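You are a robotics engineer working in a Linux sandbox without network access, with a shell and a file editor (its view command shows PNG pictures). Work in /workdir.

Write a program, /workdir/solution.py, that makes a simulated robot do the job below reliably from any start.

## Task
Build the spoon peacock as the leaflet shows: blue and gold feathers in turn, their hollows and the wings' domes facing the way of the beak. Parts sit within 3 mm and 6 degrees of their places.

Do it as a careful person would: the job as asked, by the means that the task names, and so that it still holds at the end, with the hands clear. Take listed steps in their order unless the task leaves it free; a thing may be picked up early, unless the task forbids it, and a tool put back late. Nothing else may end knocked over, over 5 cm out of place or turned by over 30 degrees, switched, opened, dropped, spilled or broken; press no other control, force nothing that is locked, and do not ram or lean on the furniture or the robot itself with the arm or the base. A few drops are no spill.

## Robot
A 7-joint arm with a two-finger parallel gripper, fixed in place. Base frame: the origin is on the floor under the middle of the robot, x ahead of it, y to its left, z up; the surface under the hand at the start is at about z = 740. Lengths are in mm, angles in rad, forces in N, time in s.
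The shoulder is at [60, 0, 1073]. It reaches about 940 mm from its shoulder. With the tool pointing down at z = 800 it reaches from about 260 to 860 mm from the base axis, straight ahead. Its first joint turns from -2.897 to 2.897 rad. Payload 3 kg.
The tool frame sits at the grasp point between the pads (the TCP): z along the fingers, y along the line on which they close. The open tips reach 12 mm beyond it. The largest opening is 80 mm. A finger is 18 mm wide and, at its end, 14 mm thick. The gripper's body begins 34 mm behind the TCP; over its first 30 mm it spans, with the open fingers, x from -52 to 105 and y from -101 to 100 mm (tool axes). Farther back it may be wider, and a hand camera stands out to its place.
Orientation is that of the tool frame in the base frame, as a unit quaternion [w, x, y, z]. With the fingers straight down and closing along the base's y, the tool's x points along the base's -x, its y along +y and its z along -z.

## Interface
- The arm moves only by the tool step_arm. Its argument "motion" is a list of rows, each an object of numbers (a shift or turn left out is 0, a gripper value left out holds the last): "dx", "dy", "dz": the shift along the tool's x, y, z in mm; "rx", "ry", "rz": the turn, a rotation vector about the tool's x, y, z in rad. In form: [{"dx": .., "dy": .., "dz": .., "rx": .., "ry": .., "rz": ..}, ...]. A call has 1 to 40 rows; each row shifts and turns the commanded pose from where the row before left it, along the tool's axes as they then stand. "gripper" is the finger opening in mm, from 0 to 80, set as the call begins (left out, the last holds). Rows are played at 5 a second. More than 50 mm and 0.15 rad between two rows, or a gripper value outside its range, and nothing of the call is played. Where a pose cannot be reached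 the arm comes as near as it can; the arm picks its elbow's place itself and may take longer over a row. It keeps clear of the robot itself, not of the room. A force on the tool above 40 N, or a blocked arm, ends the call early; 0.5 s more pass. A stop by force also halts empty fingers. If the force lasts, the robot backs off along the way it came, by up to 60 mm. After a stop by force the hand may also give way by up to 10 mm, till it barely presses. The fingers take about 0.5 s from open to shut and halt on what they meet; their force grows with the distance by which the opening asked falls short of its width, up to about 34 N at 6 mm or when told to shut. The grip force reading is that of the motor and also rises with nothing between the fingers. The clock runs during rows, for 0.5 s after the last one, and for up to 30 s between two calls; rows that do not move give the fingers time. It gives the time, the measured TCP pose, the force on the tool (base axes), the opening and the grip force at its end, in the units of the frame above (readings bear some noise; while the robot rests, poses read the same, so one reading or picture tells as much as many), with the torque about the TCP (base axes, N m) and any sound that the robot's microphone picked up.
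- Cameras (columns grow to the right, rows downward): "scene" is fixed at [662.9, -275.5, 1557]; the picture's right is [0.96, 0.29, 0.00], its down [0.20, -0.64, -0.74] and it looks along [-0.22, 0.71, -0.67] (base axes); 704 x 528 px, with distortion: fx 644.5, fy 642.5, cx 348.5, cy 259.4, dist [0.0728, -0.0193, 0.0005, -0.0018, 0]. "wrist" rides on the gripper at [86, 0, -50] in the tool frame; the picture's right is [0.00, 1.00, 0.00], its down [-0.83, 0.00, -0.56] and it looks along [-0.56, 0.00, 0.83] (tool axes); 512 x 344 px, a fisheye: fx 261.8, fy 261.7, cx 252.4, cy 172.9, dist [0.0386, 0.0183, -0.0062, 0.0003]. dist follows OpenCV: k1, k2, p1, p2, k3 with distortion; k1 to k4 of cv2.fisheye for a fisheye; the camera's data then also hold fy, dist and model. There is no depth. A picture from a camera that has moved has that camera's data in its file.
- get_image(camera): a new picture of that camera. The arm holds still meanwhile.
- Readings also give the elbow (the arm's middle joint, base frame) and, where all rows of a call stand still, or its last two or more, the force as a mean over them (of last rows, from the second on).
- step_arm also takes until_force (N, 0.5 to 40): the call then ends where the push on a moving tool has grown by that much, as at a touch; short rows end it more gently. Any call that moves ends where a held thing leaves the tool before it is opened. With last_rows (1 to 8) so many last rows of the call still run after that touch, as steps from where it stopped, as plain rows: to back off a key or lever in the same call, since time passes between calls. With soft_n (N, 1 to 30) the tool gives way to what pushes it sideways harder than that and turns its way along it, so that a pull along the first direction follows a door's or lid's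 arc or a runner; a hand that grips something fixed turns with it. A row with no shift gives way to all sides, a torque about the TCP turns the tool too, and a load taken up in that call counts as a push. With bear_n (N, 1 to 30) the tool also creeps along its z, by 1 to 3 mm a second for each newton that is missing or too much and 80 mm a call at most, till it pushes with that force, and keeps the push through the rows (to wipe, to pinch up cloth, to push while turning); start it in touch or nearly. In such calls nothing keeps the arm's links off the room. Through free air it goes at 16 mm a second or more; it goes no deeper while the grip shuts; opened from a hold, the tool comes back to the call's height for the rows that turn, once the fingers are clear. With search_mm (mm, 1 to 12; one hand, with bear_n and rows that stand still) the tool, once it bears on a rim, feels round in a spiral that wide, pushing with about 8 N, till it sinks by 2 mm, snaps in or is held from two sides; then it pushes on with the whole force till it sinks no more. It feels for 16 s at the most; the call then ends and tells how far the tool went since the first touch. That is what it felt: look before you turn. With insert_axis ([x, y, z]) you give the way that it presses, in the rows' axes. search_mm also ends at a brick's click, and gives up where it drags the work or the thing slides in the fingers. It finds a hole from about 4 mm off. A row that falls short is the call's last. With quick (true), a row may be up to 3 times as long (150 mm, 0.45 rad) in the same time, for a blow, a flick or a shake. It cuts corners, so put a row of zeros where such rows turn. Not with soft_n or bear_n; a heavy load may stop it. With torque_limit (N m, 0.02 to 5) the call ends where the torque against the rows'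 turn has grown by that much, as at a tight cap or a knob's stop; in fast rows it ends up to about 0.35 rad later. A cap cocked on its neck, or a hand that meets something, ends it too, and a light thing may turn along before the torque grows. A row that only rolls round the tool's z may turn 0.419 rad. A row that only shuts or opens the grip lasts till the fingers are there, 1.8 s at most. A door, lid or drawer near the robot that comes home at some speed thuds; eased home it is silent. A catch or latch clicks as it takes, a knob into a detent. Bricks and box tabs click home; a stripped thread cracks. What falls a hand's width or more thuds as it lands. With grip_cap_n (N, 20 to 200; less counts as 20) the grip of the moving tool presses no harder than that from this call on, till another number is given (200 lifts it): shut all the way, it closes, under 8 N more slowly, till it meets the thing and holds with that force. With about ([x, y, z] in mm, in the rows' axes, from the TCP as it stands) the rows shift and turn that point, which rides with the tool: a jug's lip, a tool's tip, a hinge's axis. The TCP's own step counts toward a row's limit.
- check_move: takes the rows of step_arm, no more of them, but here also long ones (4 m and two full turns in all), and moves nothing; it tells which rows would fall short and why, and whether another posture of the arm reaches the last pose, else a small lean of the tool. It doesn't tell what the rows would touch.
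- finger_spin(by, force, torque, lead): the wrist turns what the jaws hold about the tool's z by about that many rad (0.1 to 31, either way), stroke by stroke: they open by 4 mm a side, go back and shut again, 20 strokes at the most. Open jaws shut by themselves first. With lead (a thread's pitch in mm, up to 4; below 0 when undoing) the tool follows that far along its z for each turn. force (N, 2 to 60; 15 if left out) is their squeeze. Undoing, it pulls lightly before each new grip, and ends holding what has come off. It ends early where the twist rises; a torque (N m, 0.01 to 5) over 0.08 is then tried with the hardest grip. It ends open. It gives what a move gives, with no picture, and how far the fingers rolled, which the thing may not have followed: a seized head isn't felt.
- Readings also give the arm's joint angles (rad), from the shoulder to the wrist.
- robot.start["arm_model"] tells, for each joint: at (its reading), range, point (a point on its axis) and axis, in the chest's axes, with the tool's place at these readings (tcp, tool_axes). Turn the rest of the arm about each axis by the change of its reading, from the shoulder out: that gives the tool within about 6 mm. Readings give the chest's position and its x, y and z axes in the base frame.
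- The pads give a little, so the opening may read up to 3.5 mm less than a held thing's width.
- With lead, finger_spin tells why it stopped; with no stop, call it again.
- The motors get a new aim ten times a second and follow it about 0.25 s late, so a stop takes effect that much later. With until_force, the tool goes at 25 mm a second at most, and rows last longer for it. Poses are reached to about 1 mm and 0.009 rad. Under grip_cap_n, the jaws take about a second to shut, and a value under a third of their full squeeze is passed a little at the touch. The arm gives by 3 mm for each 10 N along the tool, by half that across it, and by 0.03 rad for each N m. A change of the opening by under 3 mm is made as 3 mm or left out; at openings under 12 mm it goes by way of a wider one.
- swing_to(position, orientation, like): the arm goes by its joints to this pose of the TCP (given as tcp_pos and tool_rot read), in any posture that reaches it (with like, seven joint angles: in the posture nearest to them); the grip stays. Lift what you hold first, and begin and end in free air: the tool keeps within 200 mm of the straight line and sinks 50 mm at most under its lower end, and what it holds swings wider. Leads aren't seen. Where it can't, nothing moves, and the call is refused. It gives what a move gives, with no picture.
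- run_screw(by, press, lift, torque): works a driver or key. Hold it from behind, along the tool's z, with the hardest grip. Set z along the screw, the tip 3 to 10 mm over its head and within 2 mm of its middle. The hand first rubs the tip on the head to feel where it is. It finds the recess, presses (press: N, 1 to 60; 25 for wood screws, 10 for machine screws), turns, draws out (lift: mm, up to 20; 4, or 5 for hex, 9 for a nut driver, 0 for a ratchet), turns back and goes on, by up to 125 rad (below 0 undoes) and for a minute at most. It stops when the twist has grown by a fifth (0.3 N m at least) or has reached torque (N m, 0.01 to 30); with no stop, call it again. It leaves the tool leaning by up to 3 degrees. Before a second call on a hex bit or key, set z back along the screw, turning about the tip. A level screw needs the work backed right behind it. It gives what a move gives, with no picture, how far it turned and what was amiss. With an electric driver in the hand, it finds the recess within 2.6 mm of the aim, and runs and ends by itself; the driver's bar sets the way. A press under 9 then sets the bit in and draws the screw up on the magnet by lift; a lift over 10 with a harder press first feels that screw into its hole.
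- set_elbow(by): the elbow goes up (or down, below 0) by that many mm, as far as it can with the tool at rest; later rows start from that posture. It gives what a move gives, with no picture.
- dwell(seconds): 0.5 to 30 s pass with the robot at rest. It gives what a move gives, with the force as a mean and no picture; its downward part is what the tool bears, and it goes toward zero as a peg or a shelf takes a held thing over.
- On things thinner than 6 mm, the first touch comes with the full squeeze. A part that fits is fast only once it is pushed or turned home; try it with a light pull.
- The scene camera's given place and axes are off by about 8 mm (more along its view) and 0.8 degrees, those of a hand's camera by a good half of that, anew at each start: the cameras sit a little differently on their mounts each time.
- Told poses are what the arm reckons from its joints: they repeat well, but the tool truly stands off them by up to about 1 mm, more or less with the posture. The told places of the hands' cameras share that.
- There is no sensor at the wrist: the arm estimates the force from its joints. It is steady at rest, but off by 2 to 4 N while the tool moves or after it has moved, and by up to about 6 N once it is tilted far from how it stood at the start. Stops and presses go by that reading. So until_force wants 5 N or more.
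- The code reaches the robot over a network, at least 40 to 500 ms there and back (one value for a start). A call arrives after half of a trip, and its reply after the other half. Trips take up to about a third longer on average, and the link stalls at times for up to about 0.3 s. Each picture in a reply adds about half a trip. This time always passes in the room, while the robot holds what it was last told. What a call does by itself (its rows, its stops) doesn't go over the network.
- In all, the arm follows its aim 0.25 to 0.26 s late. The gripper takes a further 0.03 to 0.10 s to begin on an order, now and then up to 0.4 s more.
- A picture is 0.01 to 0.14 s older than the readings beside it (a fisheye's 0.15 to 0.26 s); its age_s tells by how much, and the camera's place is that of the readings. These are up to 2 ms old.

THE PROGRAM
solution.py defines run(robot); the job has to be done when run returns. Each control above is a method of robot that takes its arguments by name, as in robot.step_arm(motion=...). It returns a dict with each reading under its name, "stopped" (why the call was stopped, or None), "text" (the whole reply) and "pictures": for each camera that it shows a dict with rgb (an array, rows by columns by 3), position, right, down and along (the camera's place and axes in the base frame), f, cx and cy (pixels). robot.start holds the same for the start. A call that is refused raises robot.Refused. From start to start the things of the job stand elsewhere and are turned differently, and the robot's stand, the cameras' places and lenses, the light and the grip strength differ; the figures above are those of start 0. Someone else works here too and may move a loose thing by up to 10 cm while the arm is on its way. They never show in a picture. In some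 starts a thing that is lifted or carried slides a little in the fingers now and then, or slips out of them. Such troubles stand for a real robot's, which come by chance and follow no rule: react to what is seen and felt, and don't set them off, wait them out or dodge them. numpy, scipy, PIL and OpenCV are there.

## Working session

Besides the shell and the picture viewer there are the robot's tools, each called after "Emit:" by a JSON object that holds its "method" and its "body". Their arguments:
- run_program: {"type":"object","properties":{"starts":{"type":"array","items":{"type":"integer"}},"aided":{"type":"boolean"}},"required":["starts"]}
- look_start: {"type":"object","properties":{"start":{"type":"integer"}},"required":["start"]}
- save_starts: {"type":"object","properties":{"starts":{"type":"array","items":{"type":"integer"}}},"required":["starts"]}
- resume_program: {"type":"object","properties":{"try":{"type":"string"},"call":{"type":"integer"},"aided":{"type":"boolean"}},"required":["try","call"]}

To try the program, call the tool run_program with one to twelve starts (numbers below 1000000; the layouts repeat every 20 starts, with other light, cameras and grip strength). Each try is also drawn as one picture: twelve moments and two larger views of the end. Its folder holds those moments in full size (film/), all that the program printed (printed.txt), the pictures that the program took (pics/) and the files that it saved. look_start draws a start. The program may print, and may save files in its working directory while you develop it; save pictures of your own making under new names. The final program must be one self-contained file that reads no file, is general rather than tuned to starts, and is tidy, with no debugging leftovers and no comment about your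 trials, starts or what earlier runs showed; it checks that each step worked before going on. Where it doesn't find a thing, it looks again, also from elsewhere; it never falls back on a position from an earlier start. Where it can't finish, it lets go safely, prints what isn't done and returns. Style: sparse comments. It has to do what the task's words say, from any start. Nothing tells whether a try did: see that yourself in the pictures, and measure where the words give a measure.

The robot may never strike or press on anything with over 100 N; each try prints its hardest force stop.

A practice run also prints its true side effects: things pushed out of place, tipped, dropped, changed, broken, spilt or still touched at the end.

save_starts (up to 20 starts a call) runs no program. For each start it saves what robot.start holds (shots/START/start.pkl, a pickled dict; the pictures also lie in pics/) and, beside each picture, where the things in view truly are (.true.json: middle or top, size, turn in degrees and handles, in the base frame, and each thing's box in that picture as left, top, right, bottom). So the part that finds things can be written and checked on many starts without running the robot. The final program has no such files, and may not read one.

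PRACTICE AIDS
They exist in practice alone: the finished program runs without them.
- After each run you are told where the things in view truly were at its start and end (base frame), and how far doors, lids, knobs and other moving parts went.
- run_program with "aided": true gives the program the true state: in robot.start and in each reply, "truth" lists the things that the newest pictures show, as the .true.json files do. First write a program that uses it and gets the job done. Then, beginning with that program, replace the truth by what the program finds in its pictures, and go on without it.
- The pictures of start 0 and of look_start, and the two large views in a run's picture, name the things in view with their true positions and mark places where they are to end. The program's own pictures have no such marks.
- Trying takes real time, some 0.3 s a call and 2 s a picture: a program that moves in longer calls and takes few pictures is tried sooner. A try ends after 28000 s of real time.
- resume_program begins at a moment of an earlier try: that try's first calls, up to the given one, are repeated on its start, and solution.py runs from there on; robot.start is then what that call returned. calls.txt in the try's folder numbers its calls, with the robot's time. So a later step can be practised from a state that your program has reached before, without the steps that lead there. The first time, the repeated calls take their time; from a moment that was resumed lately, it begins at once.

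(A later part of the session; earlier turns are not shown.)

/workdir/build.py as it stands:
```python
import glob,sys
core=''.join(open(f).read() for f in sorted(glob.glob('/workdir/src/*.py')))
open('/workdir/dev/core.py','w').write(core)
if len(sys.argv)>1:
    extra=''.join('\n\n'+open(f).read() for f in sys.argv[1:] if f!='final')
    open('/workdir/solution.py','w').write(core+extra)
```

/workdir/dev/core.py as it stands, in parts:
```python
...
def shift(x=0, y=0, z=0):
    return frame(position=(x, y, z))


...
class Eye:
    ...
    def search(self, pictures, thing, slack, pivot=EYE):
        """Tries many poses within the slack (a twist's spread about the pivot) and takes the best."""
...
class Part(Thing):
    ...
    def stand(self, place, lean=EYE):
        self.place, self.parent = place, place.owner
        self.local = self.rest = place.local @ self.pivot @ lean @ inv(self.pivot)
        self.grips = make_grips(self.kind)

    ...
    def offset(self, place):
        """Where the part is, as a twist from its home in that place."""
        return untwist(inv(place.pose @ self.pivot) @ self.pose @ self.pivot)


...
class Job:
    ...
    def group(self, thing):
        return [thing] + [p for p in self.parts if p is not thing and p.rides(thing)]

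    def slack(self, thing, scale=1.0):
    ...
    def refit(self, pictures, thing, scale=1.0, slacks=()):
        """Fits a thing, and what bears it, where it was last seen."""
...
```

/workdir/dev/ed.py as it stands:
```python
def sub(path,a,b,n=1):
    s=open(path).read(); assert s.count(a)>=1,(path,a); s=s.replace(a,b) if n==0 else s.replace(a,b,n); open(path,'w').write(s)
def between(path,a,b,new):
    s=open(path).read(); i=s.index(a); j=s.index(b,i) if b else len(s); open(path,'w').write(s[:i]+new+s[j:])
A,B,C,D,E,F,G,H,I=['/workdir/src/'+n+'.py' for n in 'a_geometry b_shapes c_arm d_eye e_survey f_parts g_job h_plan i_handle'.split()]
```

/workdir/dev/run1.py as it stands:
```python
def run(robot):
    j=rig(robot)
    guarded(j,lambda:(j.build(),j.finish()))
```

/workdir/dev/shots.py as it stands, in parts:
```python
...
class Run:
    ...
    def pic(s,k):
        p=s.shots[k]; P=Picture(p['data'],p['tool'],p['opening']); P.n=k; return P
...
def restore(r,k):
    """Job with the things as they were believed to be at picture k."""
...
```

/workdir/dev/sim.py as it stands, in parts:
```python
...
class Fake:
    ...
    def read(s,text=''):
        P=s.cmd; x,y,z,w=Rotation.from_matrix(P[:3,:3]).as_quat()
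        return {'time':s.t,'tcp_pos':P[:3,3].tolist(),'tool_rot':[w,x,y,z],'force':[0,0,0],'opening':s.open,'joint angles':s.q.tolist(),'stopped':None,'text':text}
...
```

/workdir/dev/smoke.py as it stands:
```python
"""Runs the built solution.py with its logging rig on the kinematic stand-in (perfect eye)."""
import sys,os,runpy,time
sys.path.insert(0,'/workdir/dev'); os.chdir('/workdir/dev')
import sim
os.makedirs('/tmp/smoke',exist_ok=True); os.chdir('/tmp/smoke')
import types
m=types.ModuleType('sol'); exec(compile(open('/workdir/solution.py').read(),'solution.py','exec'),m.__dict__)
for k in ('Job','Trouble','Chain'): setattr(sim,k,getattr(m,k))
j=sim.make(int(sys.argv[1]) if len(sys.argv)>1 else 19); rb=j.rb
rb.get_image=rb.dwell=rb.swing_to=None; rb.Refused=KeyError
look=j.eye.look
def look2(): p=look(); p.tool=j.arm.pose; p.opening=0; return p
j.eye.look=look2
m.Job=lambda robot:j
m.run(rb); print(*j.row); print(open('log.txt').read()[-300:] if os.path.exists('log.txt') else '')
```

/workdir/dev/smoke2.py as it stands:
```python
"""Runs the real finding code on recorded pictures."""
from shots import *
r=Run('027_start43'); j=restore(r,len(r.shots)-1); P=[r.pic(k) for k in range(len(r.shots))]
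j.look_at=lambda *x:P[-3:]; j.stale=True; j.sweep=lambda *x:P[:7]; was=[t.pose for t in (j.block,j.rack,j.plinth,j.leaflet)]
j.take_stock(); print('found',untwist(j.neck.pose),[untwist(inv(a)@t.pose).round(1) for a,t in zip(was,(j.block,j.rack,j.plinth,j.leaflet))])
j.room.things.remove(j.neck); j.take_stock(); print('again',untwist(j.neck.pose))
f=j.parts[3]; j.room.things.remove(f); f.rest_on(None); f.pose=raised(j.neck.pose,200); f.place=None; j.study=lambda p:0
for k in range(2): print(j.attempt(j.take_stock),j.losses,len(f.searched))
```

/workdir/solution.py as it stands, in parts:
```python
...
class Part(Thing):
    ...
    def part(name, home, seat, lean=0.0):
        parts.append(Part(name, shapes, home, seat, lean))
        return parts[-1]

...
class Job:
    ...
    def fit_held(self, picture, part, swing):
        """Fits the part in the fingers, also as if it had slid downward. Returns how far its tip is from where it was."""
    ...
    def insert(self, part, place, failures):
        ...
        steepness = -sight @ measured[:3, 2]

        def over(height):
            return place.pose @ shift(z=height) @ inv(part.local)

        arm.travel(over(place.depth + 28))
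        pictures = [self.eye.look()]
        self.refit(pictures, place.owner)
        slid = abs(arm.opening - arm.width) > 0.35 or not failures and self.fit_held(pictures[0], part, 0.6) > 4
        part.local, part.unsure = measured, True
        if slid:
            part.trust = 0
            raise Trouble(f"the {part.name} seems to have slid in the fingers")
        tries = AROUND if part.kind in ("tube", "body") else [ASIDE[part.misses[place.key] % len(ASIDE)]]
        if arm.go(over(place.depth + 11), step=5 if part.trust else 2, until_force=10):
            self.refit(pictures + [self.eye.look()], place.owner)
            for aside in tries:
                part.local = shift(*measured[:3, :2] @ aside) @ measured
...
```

```bash
cd /workdir; ls runs/03*/shots.pkl | wc -l; df -h . | tail -1; cat > dev/t71.py <<'E'
from shots import *
import re,sys,os
runs=sorted(glob.glob('/workdir/runs/03[1-9]_*/shots.pkl'))[int(sys.argv[1])::2]
for f in runs:
    d=os.path.dirname(f); L=open(d+'/log.txt').read().split('\n'); last=None; cases=[]
    for i,l in enumerate(L):
        if re.search(r'grip \d+ to ',l): last=l
        m=re.search(r'c(\d+) study neck',l)
        if m and last and 'to body' in last:
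            e=next((re.search(r'c(\d+)\s+study 0',x) for x in L[i+1:i+6] if re.search(r'c(\d+)\s+study 0',x)),None)
            if e: cases.append((int(m.group(1)),int(e.group(1))))
    if not cases: continue
    r=Run(os.path.basename(d)); a,b=cases[0]
    ks=[k for k,s in enumerate(r.shots) if a<s['calls']<=b]
    j=restore(r,ks[0]); thing=j.neck; pics=[r.pic(k) for k in ks]
    if thing.place is not thing.seat: print(d,'not seat'); continue
    spread,pivot=j.slack(thing,1.3); spread[2]=2; out=[]
    for y in (0,4.6,-4.6):
        thing.stand(thing.seat,shift(y=y))
        s=j.refit(pics,thing,1,{thing:(spread,pivot)}); out.append(f'{s:.2f} {thing.offset(thing.seat)}')
    print(os.path.basename(d),*out,flush=True)
E
cd dev; (python t71.py 0 > /tmp/o0 2>&1 & python t71.py 1 > /tmp/o1 2>&1; wait); cat /tmp/o0 /tmp/o1 | sed 's/  */ /g' | sort
```

```text
76
/dev/vda        252G   27G   55G  33% /
/workdir/runs/031_start112 not seat
/workdir/runs/031_start113 not seat
/workdir/runs/031_start114 not seat
/workdir/runs/031_start115 not seat
/workdir/runs/031_start117 not seat
/workdir/runs/031_start118 not seat
/workdir/runs/031_start119 not seat
/workdir/runs/031_start120 not seat
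/workdir/runs/031_start122 not seat
/workdir/runs/031_start123 not seat
/workdir/runs/032_start200 not seat
/workdir/runs/032_start202 not seat
/workdir/runs/032_start203 not seat
/workdir/runs/032_start204 not seat
/workdir/runs/032_start205 not seat
/workdir/runs/032_start206 not seat
/workdir/runs/032_start207 not seat
/workdir/runs/032_start208 not seat
/workdir/runs/032_start209 not seat
/workdir/runs/032_start210 not seat
/workdir/runs/032_start211 not seat
/workdir/runs/034_start212 not seat
/workdir/runs/034_start214 not seat
/workdir/runs/034_start217 not seat
/workdir/runs/034_start304 not seat
/workdir/runs/034_start305 not seat
/workdir/runs/034_start306 not seat
/workdir/runs/034_start307 not seat
/workdir/runs/034_start308 not seat
/workdir/runs/034_start309 not seat
/workdir/runs/034_start310 not seat
/workdir/runs/034_start311 not seat
/workdir/runs/036_start214 not seat
/workdir/runs/036_start218 not seat
/workdir/runs/036_start304 not seat
/workdir/runs/036_start313 not seat
/workdir/runs/036_start317 not seat
/workdir/runs/036_start322 not seat
/workdir/runs/036_start326 not seat
/workdir/runs/036_start328 not seat
/workdir/runs/036_start330 not seat
/workdir/runs/036_start333 not seat
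/workdir/runs/036_start338 not seat
/workdir/runs/036_start350 not seat
/workdir/runs/039_start401 not seat
/workdir/runs/039_start409 not seat
/workdir/runs/039_start412 not seat
/workdir/runs/039_start413 not seat
/workdir/runs/039_start414 not seat
/workdir/runs/039_start415 not seat
/workdir/runs/039_start416 not seat
/workdir/runs/039_start417 not seat
/workdir/runs/039_start418 not seat
/workdir/runs/039_start419 not seat
/workdir/runs/039_start429 not seat
/workdir/runs/039_start449 not seat
```

```bash
cd /workdir/dev; sed -i "s/    if thing.place is not thing.seat: print(d,'not seat'); continue/    thing.stand(thing.seat)/" t71.py; (python t71.py 0 > /tmp/o0 2>&1 & python t71.py 1 > /tmp/o1 2>&1; wait); cat /tmp/o0 /tmp/o1 | sed 's/  */ /g; s/\[ /[/g; s/\. / /g' | sort
```

```text
031_start112 0.44 [-0.2 0.17 -1.17 2.43 -0.11 0.69] 0.40 [0.05 4.54 -0.32 4.95 -0.68 0.37] 0.42 [-0.27 -4.31 -1.22 -0.04 0.39 0.68]
031_start113 0.41 [0.05 0.02 -1.1 2.33 0.11 -0.79] 0.34 [0.46 4.4 -1.41 1.99 1.36 -3.28] 0.37 [-0.04 -4.32 -1.44 -0.29 0.18 0.78]
031_start114 0.49 [0.09 0.05 -0.21 2.06 -1.07 -0.41] 0.41 [0.04 4.5 -1.35 1.52 -2.03 0.92] 0.37 [0.26 -4.27 -0.55 -0.4 -1.06 -1.77]
031_start115 0.48 [-0.09 -0.12 -0.31 1.97 0.15 0.26] 0.43 [0.13 4.41 -0.04 4.68 -0.34 0.42] 0.45 [-0.15 -4.32 -0.78 -0.43 0.29 0.69]
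031_start117 0.48 [-0.14 0.1 0.15 2.15 -0.22 0.38] 0.40 [-0.07 4.51 -1.08 1.67 -1.27 -0.05] 0.45 [-0.01 -4.76 -0.72 -0.79 -0.66 -1.55]
031_start118 0.37 [-0 -0.05 -0.52 3.68 0.56 -1.45] 0.33 [-0.08 4.46 -0.02 4.27 -1.44 2.37] 0.34 [-0.09 -4.57 -1.93 -0.66 1.63 0.56]
031_start119 0.45 [0.1 0.15 -0.68 2.72 -0.13 -1.95] 0.41 [0.05 4.27 -0.14 5.07 -0.48 -0.04] 0.38 [-0.19 -4.51 -1.1 -0.6 0.16 0.29]
031_start120 0.47 [-0.06 0.05 -0.89 2.2 -0.37 0.77] 0.39 [0.07 4.07 -0.51 4.53 -0.59 -0.23] 0.41 [0.07 -4.01 -2.55 -1.45 -0.18 -0.04]
031_start122 0.39 [0.31 0.16 -1.57 1.15 -0.57 -1.04] 0.42 [0.2 4.67 -0.76 4.01 -0.51 -0.12] 0.33 [0.03 -4.45 -1.92 -1.8 -0.36 1.18]
031_start123 0.38 [-0.03 0.02 -0.39 2.23 -0.07 -1.29] 0.32 [-0.1 4.59 -0.51 2.22 -2.13 2.53] 0.34 [0.04 -4.37 -1.55 -1.25 -0.95 1.33]
032_start200 0.46 [-0.16 -0.07 -0.42 2.33 0.38 -1.83] 0.36 [-0 4.38 -1.79 3.05 0.3 -2.82] 0.41 [-0.15 -4.27 -0.69 -2.69 0.75 0.45]
032_start202 0.48 [-0.3 -0.03 -0.01 1.65 -0.18 0.15] 0.45 [0.1 4.16 0.7 4.23 -0.77 0.19] 0.44 [0.04 -4.16 -0.65 -0.38 -0.4 -0.83]
032_start203 0.41 [0.23 0.06 -0.64 1.96 0.31 -1.84] 0.40 [0.12 4.4 0.06 4.64 0.29 -0.76] 0.35 [-0.06 -4.41 -1.35 -0.65 0.42 -0.04]
032_start204 0.39 [0.05 0.19 -0.71 2.11 0.43 -1.22] 0.41 [-0.05 4.49 0.6 4.89 0.94 -2.6 ] 0.35 [-0.03 -4.45 -1.27 -0.93 0.63 -0.9 ]
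032_start205 0.42 [-0.25 -0.09 0.95 1.43 0.08 -1.43] 0.38 [0.2 4.12 0.1 4.15 -0.63 0.26] 0.34 [-0.19 -4.38 -1.13 -1.07 -0.25 0.84]
032_start206 0.43 [0.06 -0.14 -0.05 2.44 0.62 0.18] 0.37 [0.05 4.39 0.39 5.38 0.5 1.39] 0.37 [0.09 -4.46 -0.94 -0.77 0.82 -0.48]
032_start207 0.50 [0.06 0.2 -0.34 2.87 -0.53 0.9 ] 0.43 [0.06 4.36 0.12 5.32 -0.39 -0.21] 0.40 [-0.01 -4.7 -1.29 -0.32 -0.17 -0.61]
032_start208 0.38 [-0.29 -0.17 -0.05 1.32 -0.63 1.5 ] 0.33 [0.05 4.68 -1.65 1.8 -2.44 0.66] 0.35 [0.13 -4.54 -1 -1.28 -0.87 0.46]
032_start209 0.48 [-0.1 -0.36 -0.09 1.68 0.56 -0.2 ] 0.40 [0.07 4.47 0.23 4.61 0.22 0.23] 0.42 [-0.07 -4.29 -0.95 -1.55 0.71 0.14]
032_start210 0.38 [0.13 0.17 -0.36 2.04 -0.44 -0.27] 0.37 [0.01 4.35 0.81 4.86 -0.18 -1.02] 0.34 [-0.08 -4.53 -1.36 -0.86 0.04 0.39]
032_start211 0.46 [-0.06 -0.04 0.26 2.28 0.12 -0.05] 0.38 [-0.01 4.27 -0.76 4.91 -0.2 0.01] 0.37 [-0.11 -4.33 -1.61 -0.26 0.27 0.21]
034_start212 0.43 [-0.09 0.13 -0.42 2.05 -0.39 0.02] 0.39 [-0.07 4.23 -2.7 2.45 0.36 -1.87] 0.42 [-0.21 -4.26 -1.26 -0.4 0.26 0.96]
034_start214 0.41 [0.03 -0.03 -0.58 1.8 -0.02 -1.62] 0.35 [-0.33 4.47 -3.23 0.7 -2.15 1.27] 0.37 [-0.17 -4.28 -0.91 -0.56 0.2 -0.51]
034_start217 0.44 [-0.24 -0.04 -0.35 2.49 -0.3 0.12] 0.43 [-0.26 4.3 -0.16 4.85 -0.1 -0.84] 0.42 [0.04 -4.29 -1.07 0.28 -0.71 -0.93]
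034_start304 0.41 [0.09 -0 -0.96 1.84 0.12 -1.13] 0.36 [-0.03 4.47 -0.35 2.01 -1.46 1.41] 0.34 [0.09 -4.47 -1.69 -0.81 0.37 -1.37]
034_start305 0.40 [0.1 0 0.64 1.89 0.31 0.38] 0.37 [0.12 4.27 -0.13 4.55 -0.19 -2.01] 0.36 [-0.06 -4.23 -0.88 -0.8 1.18 0.54]
034_start306 0.42 [0.19 -0.13 -0.13 1.98 0.12 0.1 ] 0.33 [-0.16 4.52 -0.32 1.33 -1.69 -0.12] 0.37 [0.27 -4.49 -2.05 -1.29 -0.86 1.35]
034_start307 0.48 [-0.03 0.05 0.26 2.66 0.64 0.9 ] 0.36 [0.36 4.49 -0.95 2.55 1.68 -1.89] 0.36 [-0.11 -4.71 -0.09 -1.39 1.31 -0.8 ]
034_start308 0.43 [0.03 0.05 -0.02 2.69 0.08 -1.57] 0.33 [-0.2 4.57 -1.85 1.55 -2.94 2.63] 0.34 [-0.13 -4.76 -1.23 -1.52 -0.48 0.43]
034_start309 0.45 [-0.2 -0.21 0.27 2.31 0.98 -0.05] 0.40 [0.06 4.19 0.57 4.87 0.62 0.52] 0.38 [-0.11 -4.6 -0.57 -0.38 0.8 0.45]
034_start310 0.41 [-0.03 -0.01 0.45 2.04 0.49 0.17] 0.37 [0.34 4.56 -0.34 2.23 1.94 -2.86] 0.39 [0.3 -4.34 -1.18 -1.07 -0.82 1.83]
034_start311 0.41 [0.17 0.09 0.33 1.93 -0.88 0.26] 0.33 [-0.07 4.31 -0.35 3.18 -1.45 1.34] 0.35 [0.43 -4.43 -1.07 -1.51 -1.65 1.62]
036_start214 0.42 [-0 0.06 0.61 1.78 -0.03 -0.48] 0.36 [-0.18 4.52 -0.27 1.94 -1.94 2.65] 0.37 [-0.03 -4.48 -1.07 -1.9 -1.01 2.14]
036_start218 0.40 [0.1 0.16 -0.45 1.73 0.15 -0.02] 0.36 [-0.1 4.47 -0.63 1.81 -1.48 2.78] 0.36 [-0.23 -4.44 -0.69 -0.73 0.63 -1.78]
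036_start304 0.44 [0.06 -0.08 -0.57 2.26 0.33 -1.32] 0.36 [-0.08 4.48 -0.35 2.48 -1.58 2.48] 0.39 [0.17 -4.42 -1.72 -0.19 -0 -2.25]
036_start313 0.39 [-0.12 -0.07 0.01 1.15 0.6 0.72] 0.37 [0.19 4.23 -0.19 4.05 -0.22 1.75] 0.35 [-0.15 -4.31 -0.71 -1.16 0.93 0.81]
036_start317 0.42 [0.08 0.13 0.25 2.63 0.01 0.48] 0.37 [-0.27 4.55 -3.49 1.78 -1.87 0.83] 0.38 [-0.11 -4.26 -2.12 -1.37 -0.8 1.46]
036_start322 0.47 [-0.13 0.13 -0.08 2.1 -0.66 -0.03] 0.40 [0.01 4.55 -1.33 1.3 -1.73 -0.02] 0.40 [0.34 -4.78 -0.86 -1.3 -1.18 -0.97]
036_start326 0.45 [-0.21 0.04 -0.19 2.01 -1.83 -0.56] 0.40 [0.03 4.39 0.31 4.59 -2.34 0.7 ] 0.37 [-0.24 -4.37 -0.91 -0.63 -1.72 0.9 ]
036_start328 0.38 [-0.11 -0.09 0.44 1.64 0.26 -0.11] 0.32 [-0.09 4.57 -0.29 2.16 -1.9 2.87] 0.37 [0.07 -4.37 -0.55 -0.69 -0.08 0.12]
036_start330 0.39 [-0.26 -0.24 -0.7 2.07 0.74 -0.09] 0.38 [0.22 4.37 -1.21 2.9 1.14 -1.83] 0.38 [-0.09 -4.35 -1.53 -0.18 0.29 1.15]
036_start333 0.39 [-0.15 0.11 0.35 1.86 0.37 0.05] 0.35 [0.14 4.6 -0.75 2.31 1.55 -2.35] 0.34 [-0.21 -4.58 -0.99 -1.42 0.39 1.12]
036_start338 0.40 [0.07 0.17 -0.61 2.1 0.31 -0.53] 0.32 [-0.12 4.52 1.46 2.23 -0.97 -0.76] 0.35 [0.19 -4.4 -1.36 -0.81 0.22 -0.97]
036_start350 0.35 [0.08 0.2 -0.79 1.99 0.6 -1.12] 0.38 [-0.02 4.33 1.68 4.61 0.57 0.08] 0.35 [0.07 -4.52 0.35 -1.13 0.34 -0.74]
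039_start401 0.42 [-0.01 -0.25 -0.23 1.52 -0 0.05] 0.34 [-0.14 4.55 0.16 0.6 -0.73 1.34] 0.40 [-0.01 -4.08 -0.74 -0.33 0.13 -0.18]
039_start409 0.35 [0 0.31 -0.58 -0.14 -3.95 -1.66] 0.41 [-0.15 4.46 -1.55 1.61 -5.18 0.71] 0.33 [-0.07 -4.24 -0.84 -3.49 -5.33 -0.13]
039_start412 0.43 [-0.21 -0.13 -0.1 2.18 0.28 1.12] 0.36 [-0.04 4.4 -2.59 3.66 0.45 -2.76] 0.39 [-0.28 -4.48 -1.7 -0.3 0.81 0.5 ]
039_start413 0.40 [-0.17 -0 -0.66 2.01 0.45 0.82] 0.38 [0.07 4.13 0.02 4.37 0.26 -1.46] 0.40 [0.25 -4.3 -1.53 -0.63 -0.23 0.63]
039_start414 0.40 [-0.33 -0 -0.19 1.17 0.37 0.67] 0.37 [0.27 4.41 0.18 4.02 -0.57 1.42] 0.35 [0.15 -4.21 -0.5 -0.94 -0.2 0.05]
039_start415 0.46 [0.01 0.15 -0.84 2.17 0.25 0.94] 0.42 [0.21 4.4 -0.06 4.42 -0.11 0.08] 0.41 [-0.08 -4.28 -0.81 -0.33 0.42 0.14]
039_start416 0.42 [-0.27 -0.42 -0.87 1.76 0.81 1.75] 0.38 [0.32 4.18 -0.01 4.83 -0.22 1.69] 0.39 [0.1 -4.33 -1.69 -0.29 -0.15 1.45]
039_start417 0.41 [0.24 -0 -0.32 1.19 -0.6 0.18] 0.36 [-0.09 4.17 0.09 4.4 0.46 0.27] 0.36 [-0.18 -4.51 -1.24 -0.92 0.35 0.06]
039_start418 0.38 [0.18 0.04 -0.49 1.8 0.44 -0.67] 0.40 [-0.07 4.24 -0.12 4.32 1.03 -1.41] 0.34 [-0.16 -4.38 -1.09 -0.53 0.99 0.24]
039_start419 0.42 [0.14 0.06 -0.13 2.06 -0.11 -1.46] 0.38 [-0.24 4.28 0.5 4.52 0.08 0.4 ] 0.36 [-0.25 -4.53 -0.73 -0.59 0.15 0.22]
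039_start429 0.46 [-0.21 -0.4 0.11 1.37 0.72 -0.95] 0.41 [-0 4.42 0.4 4.43 0.21 0.28] 0.40 [-0 -4.15 -1.12 -1.68 0.73 -0.69]
039_start449 0.42 [-0.26 -0.29 -0.46 2.35 0.72 0.77] 0.40 [-0.04 4.2 0.26 5.2 0.42 -0.38] 0.38 [0.31 -4.43 -0.7 -0.49 -0.13 -0.2 ]
```

```bash
cd /workdir; grep -n "def plan" -A48 src/h_plan.py
```

```text
43:    def plan(self, part, failures=0):
44-        """The grip and the next place for a part: its seat, else a perch or a bed from which it gets there.
45-
46-        After a slide or misses, other places are preferred. Returns None if no grip suits.
47-        """
48-        held = self.arm.held is part
49-        here = np.eye(len(part.grips))[-1] if held else self.rate_at(part)
50-        here *= self.random.uniform(0.4, 1, len(here)) ** min(failures + part.picks // 3, 3)
51-        direct = self.rate_at(part, part.seat)
52-
53-        def option(merits, place):
54-            tried = held and place.key == part.goal.key
55-            doubtful = not part.trust and place is part.seat and part.kind not in ("fan", "body")
56-            shunned = held and (doubtful or tried and failures % 3 == 2)
57-            return here * merits * (0.001 if shunned else 1 + tried), place
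58-
59-        def better(place):
60-            return place.pose[2, 2] > part.pose[2, 2] + 0.3 or part.parent is self.body and place.owner is not self.body
61-
62-        options, rated, onward = [option(direct, part.seat)], [], np.sqrt(direct)
63-        for places in (self.perches, self.beds, lambda part: []):
64-            if max(merits.max() for merits, _ in options) < 0.08 * here.max():
65-                rated += [(self.rate_at(part, place), place) for place in places(part)]
66-                worths = [0.7 * (np.sqrt(merits) * onward).max() + 0.01 * better(place) for merits, place in rated]
67-                options += [option(worth * merits * (held | (worth > onward)), place)
68-                            for (merits, place), worth in zip(rated, worths)]
69-                onward = np.max([onward] + [worth * np.sqrt(merits) for (merits, _), worth in zip(rated, worths)], axis=0)
70-        merits, place = max(options, key=lambda option: option[0].max())
71-        return (part.grips[merits.argmax()], place) if merits.any() else None
72-
73-    def perches(self, part):
74-        """Free places in the holders where the part can stand; for a tube or the fan also the seat, turned."""
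75-        if not part.tang:
76-            seats = {"fan": [Place(self.plinth, part.seat.local, 28, 4, 21)], "tube": [part.seat], "body": []}[part.kind]
77-            angles = range(0, 360, 45 if part.kind == "tube" else 180)
78-            return [place.turned(angle) for place in [part.home] + seats for angle in angles]
79-        slots = [(self.block, 80, -70)] + [(p.home.owner, *p.home.local[:2, 3]) for p in self.parts if p.home and p.tang]
80-        places = [Place(owner, shift(x, y, 4) @ rz(angle), 16, 1, 8 if part.kind == "wing" else 4)
81-                  for owner, x, y in slots for angle in (0, 180)]
82-        places += [Place(self.body, self.neck.seat.local @ rz(angle), 17, 1, 4) for angle in (0, 180) if part.kind == "wing"]
83-        taken = [p.pose[:3, 3] for p in self.parts if p is not part]
84-        return [place for place in places if np.linalg.norm(taken - place.pose[:3, 3], axis=1).min() > 15]
85-
86-    def beds(self, part):
87-        """Places on the boards and the table where the part could rest: as it does now, or more upright.
88-
89-        For a part that has been hard to get at, there are more of them.
90-        """
91-        if part.place:
```

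```bash
cd /workdir; cp -r src src_039; PYTHONPATH=dev python - <<'E'
from ed import *
sub(I,'''        slid = abs(arm.opening - arm.width) > 0.35 or not failures and self.fit_held(pictures[0], part, 0.6) > 4
''','''        limit = 4 if part.kind == "feather" else 1.6
        slid = abs(arm.opening - arm.width) > 0.35 or not failures and self.fit_held(pictures[0], part, 0.6) > limit
''')
E
python build.py dev/dbg.py dev/run1.py && python build.py && python dev/smoke.py 2>&1 | tail -5; cd dev && python smoke2.py 2>&1 | tail -6; cd ..; python build.py final; python -c "import solution; print('ok')"; grep -n "truth\|pickle\|open(\|say(" solution.py; wc -l solution.py
```

```text
pl fa0 fe0 fe0 fe0 fe0 fe0 fe0 fe0 tu1 tu4 bo2 wi0 wi2 ne6>r ne1 cr0
.]
 754.6 c319    fit [168, 169, 170] plinth 0.90 [ 0.  0.  0.  0.  0. -0.] body 0.90 [0. 0. 0. 0. 0. 0.] neck 0.90 [0. 0. 0. 0. 0. 0.]
 754.6 c319    fit [168, 169, 170] plinth 0.90 [ 0.  0.  0.  0.  0. -0.] body 0.90 [0. 0. 0. 0. 0. 0.] neck 0.90 [0. 0. 0. 0. 0. 0.] crest 0.90 [0. 0. 0. 0. 0. 0.]

found [731.32 348.13 743.97  83.77  59.9  -94.9 ] [array([ 0.2,  0.1, -0.3,  0. , -0. ,  0. ]), array([ 0.7, -0.5, -0.2, -0. ,  0. , -0. ]), array([ 0. ,  0.1, -0.2,  0. , -0. , -0.1]), array([ 0.5, -1.4,  0.1, -0.2,  0.1,  0. ])]
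again [731.38 348.02 743.93  83.74  60.13 -95.17]
the gold feather was not found
False 1 5
the gold feather was not found
False 2 11
ok
2119 solution.py
```

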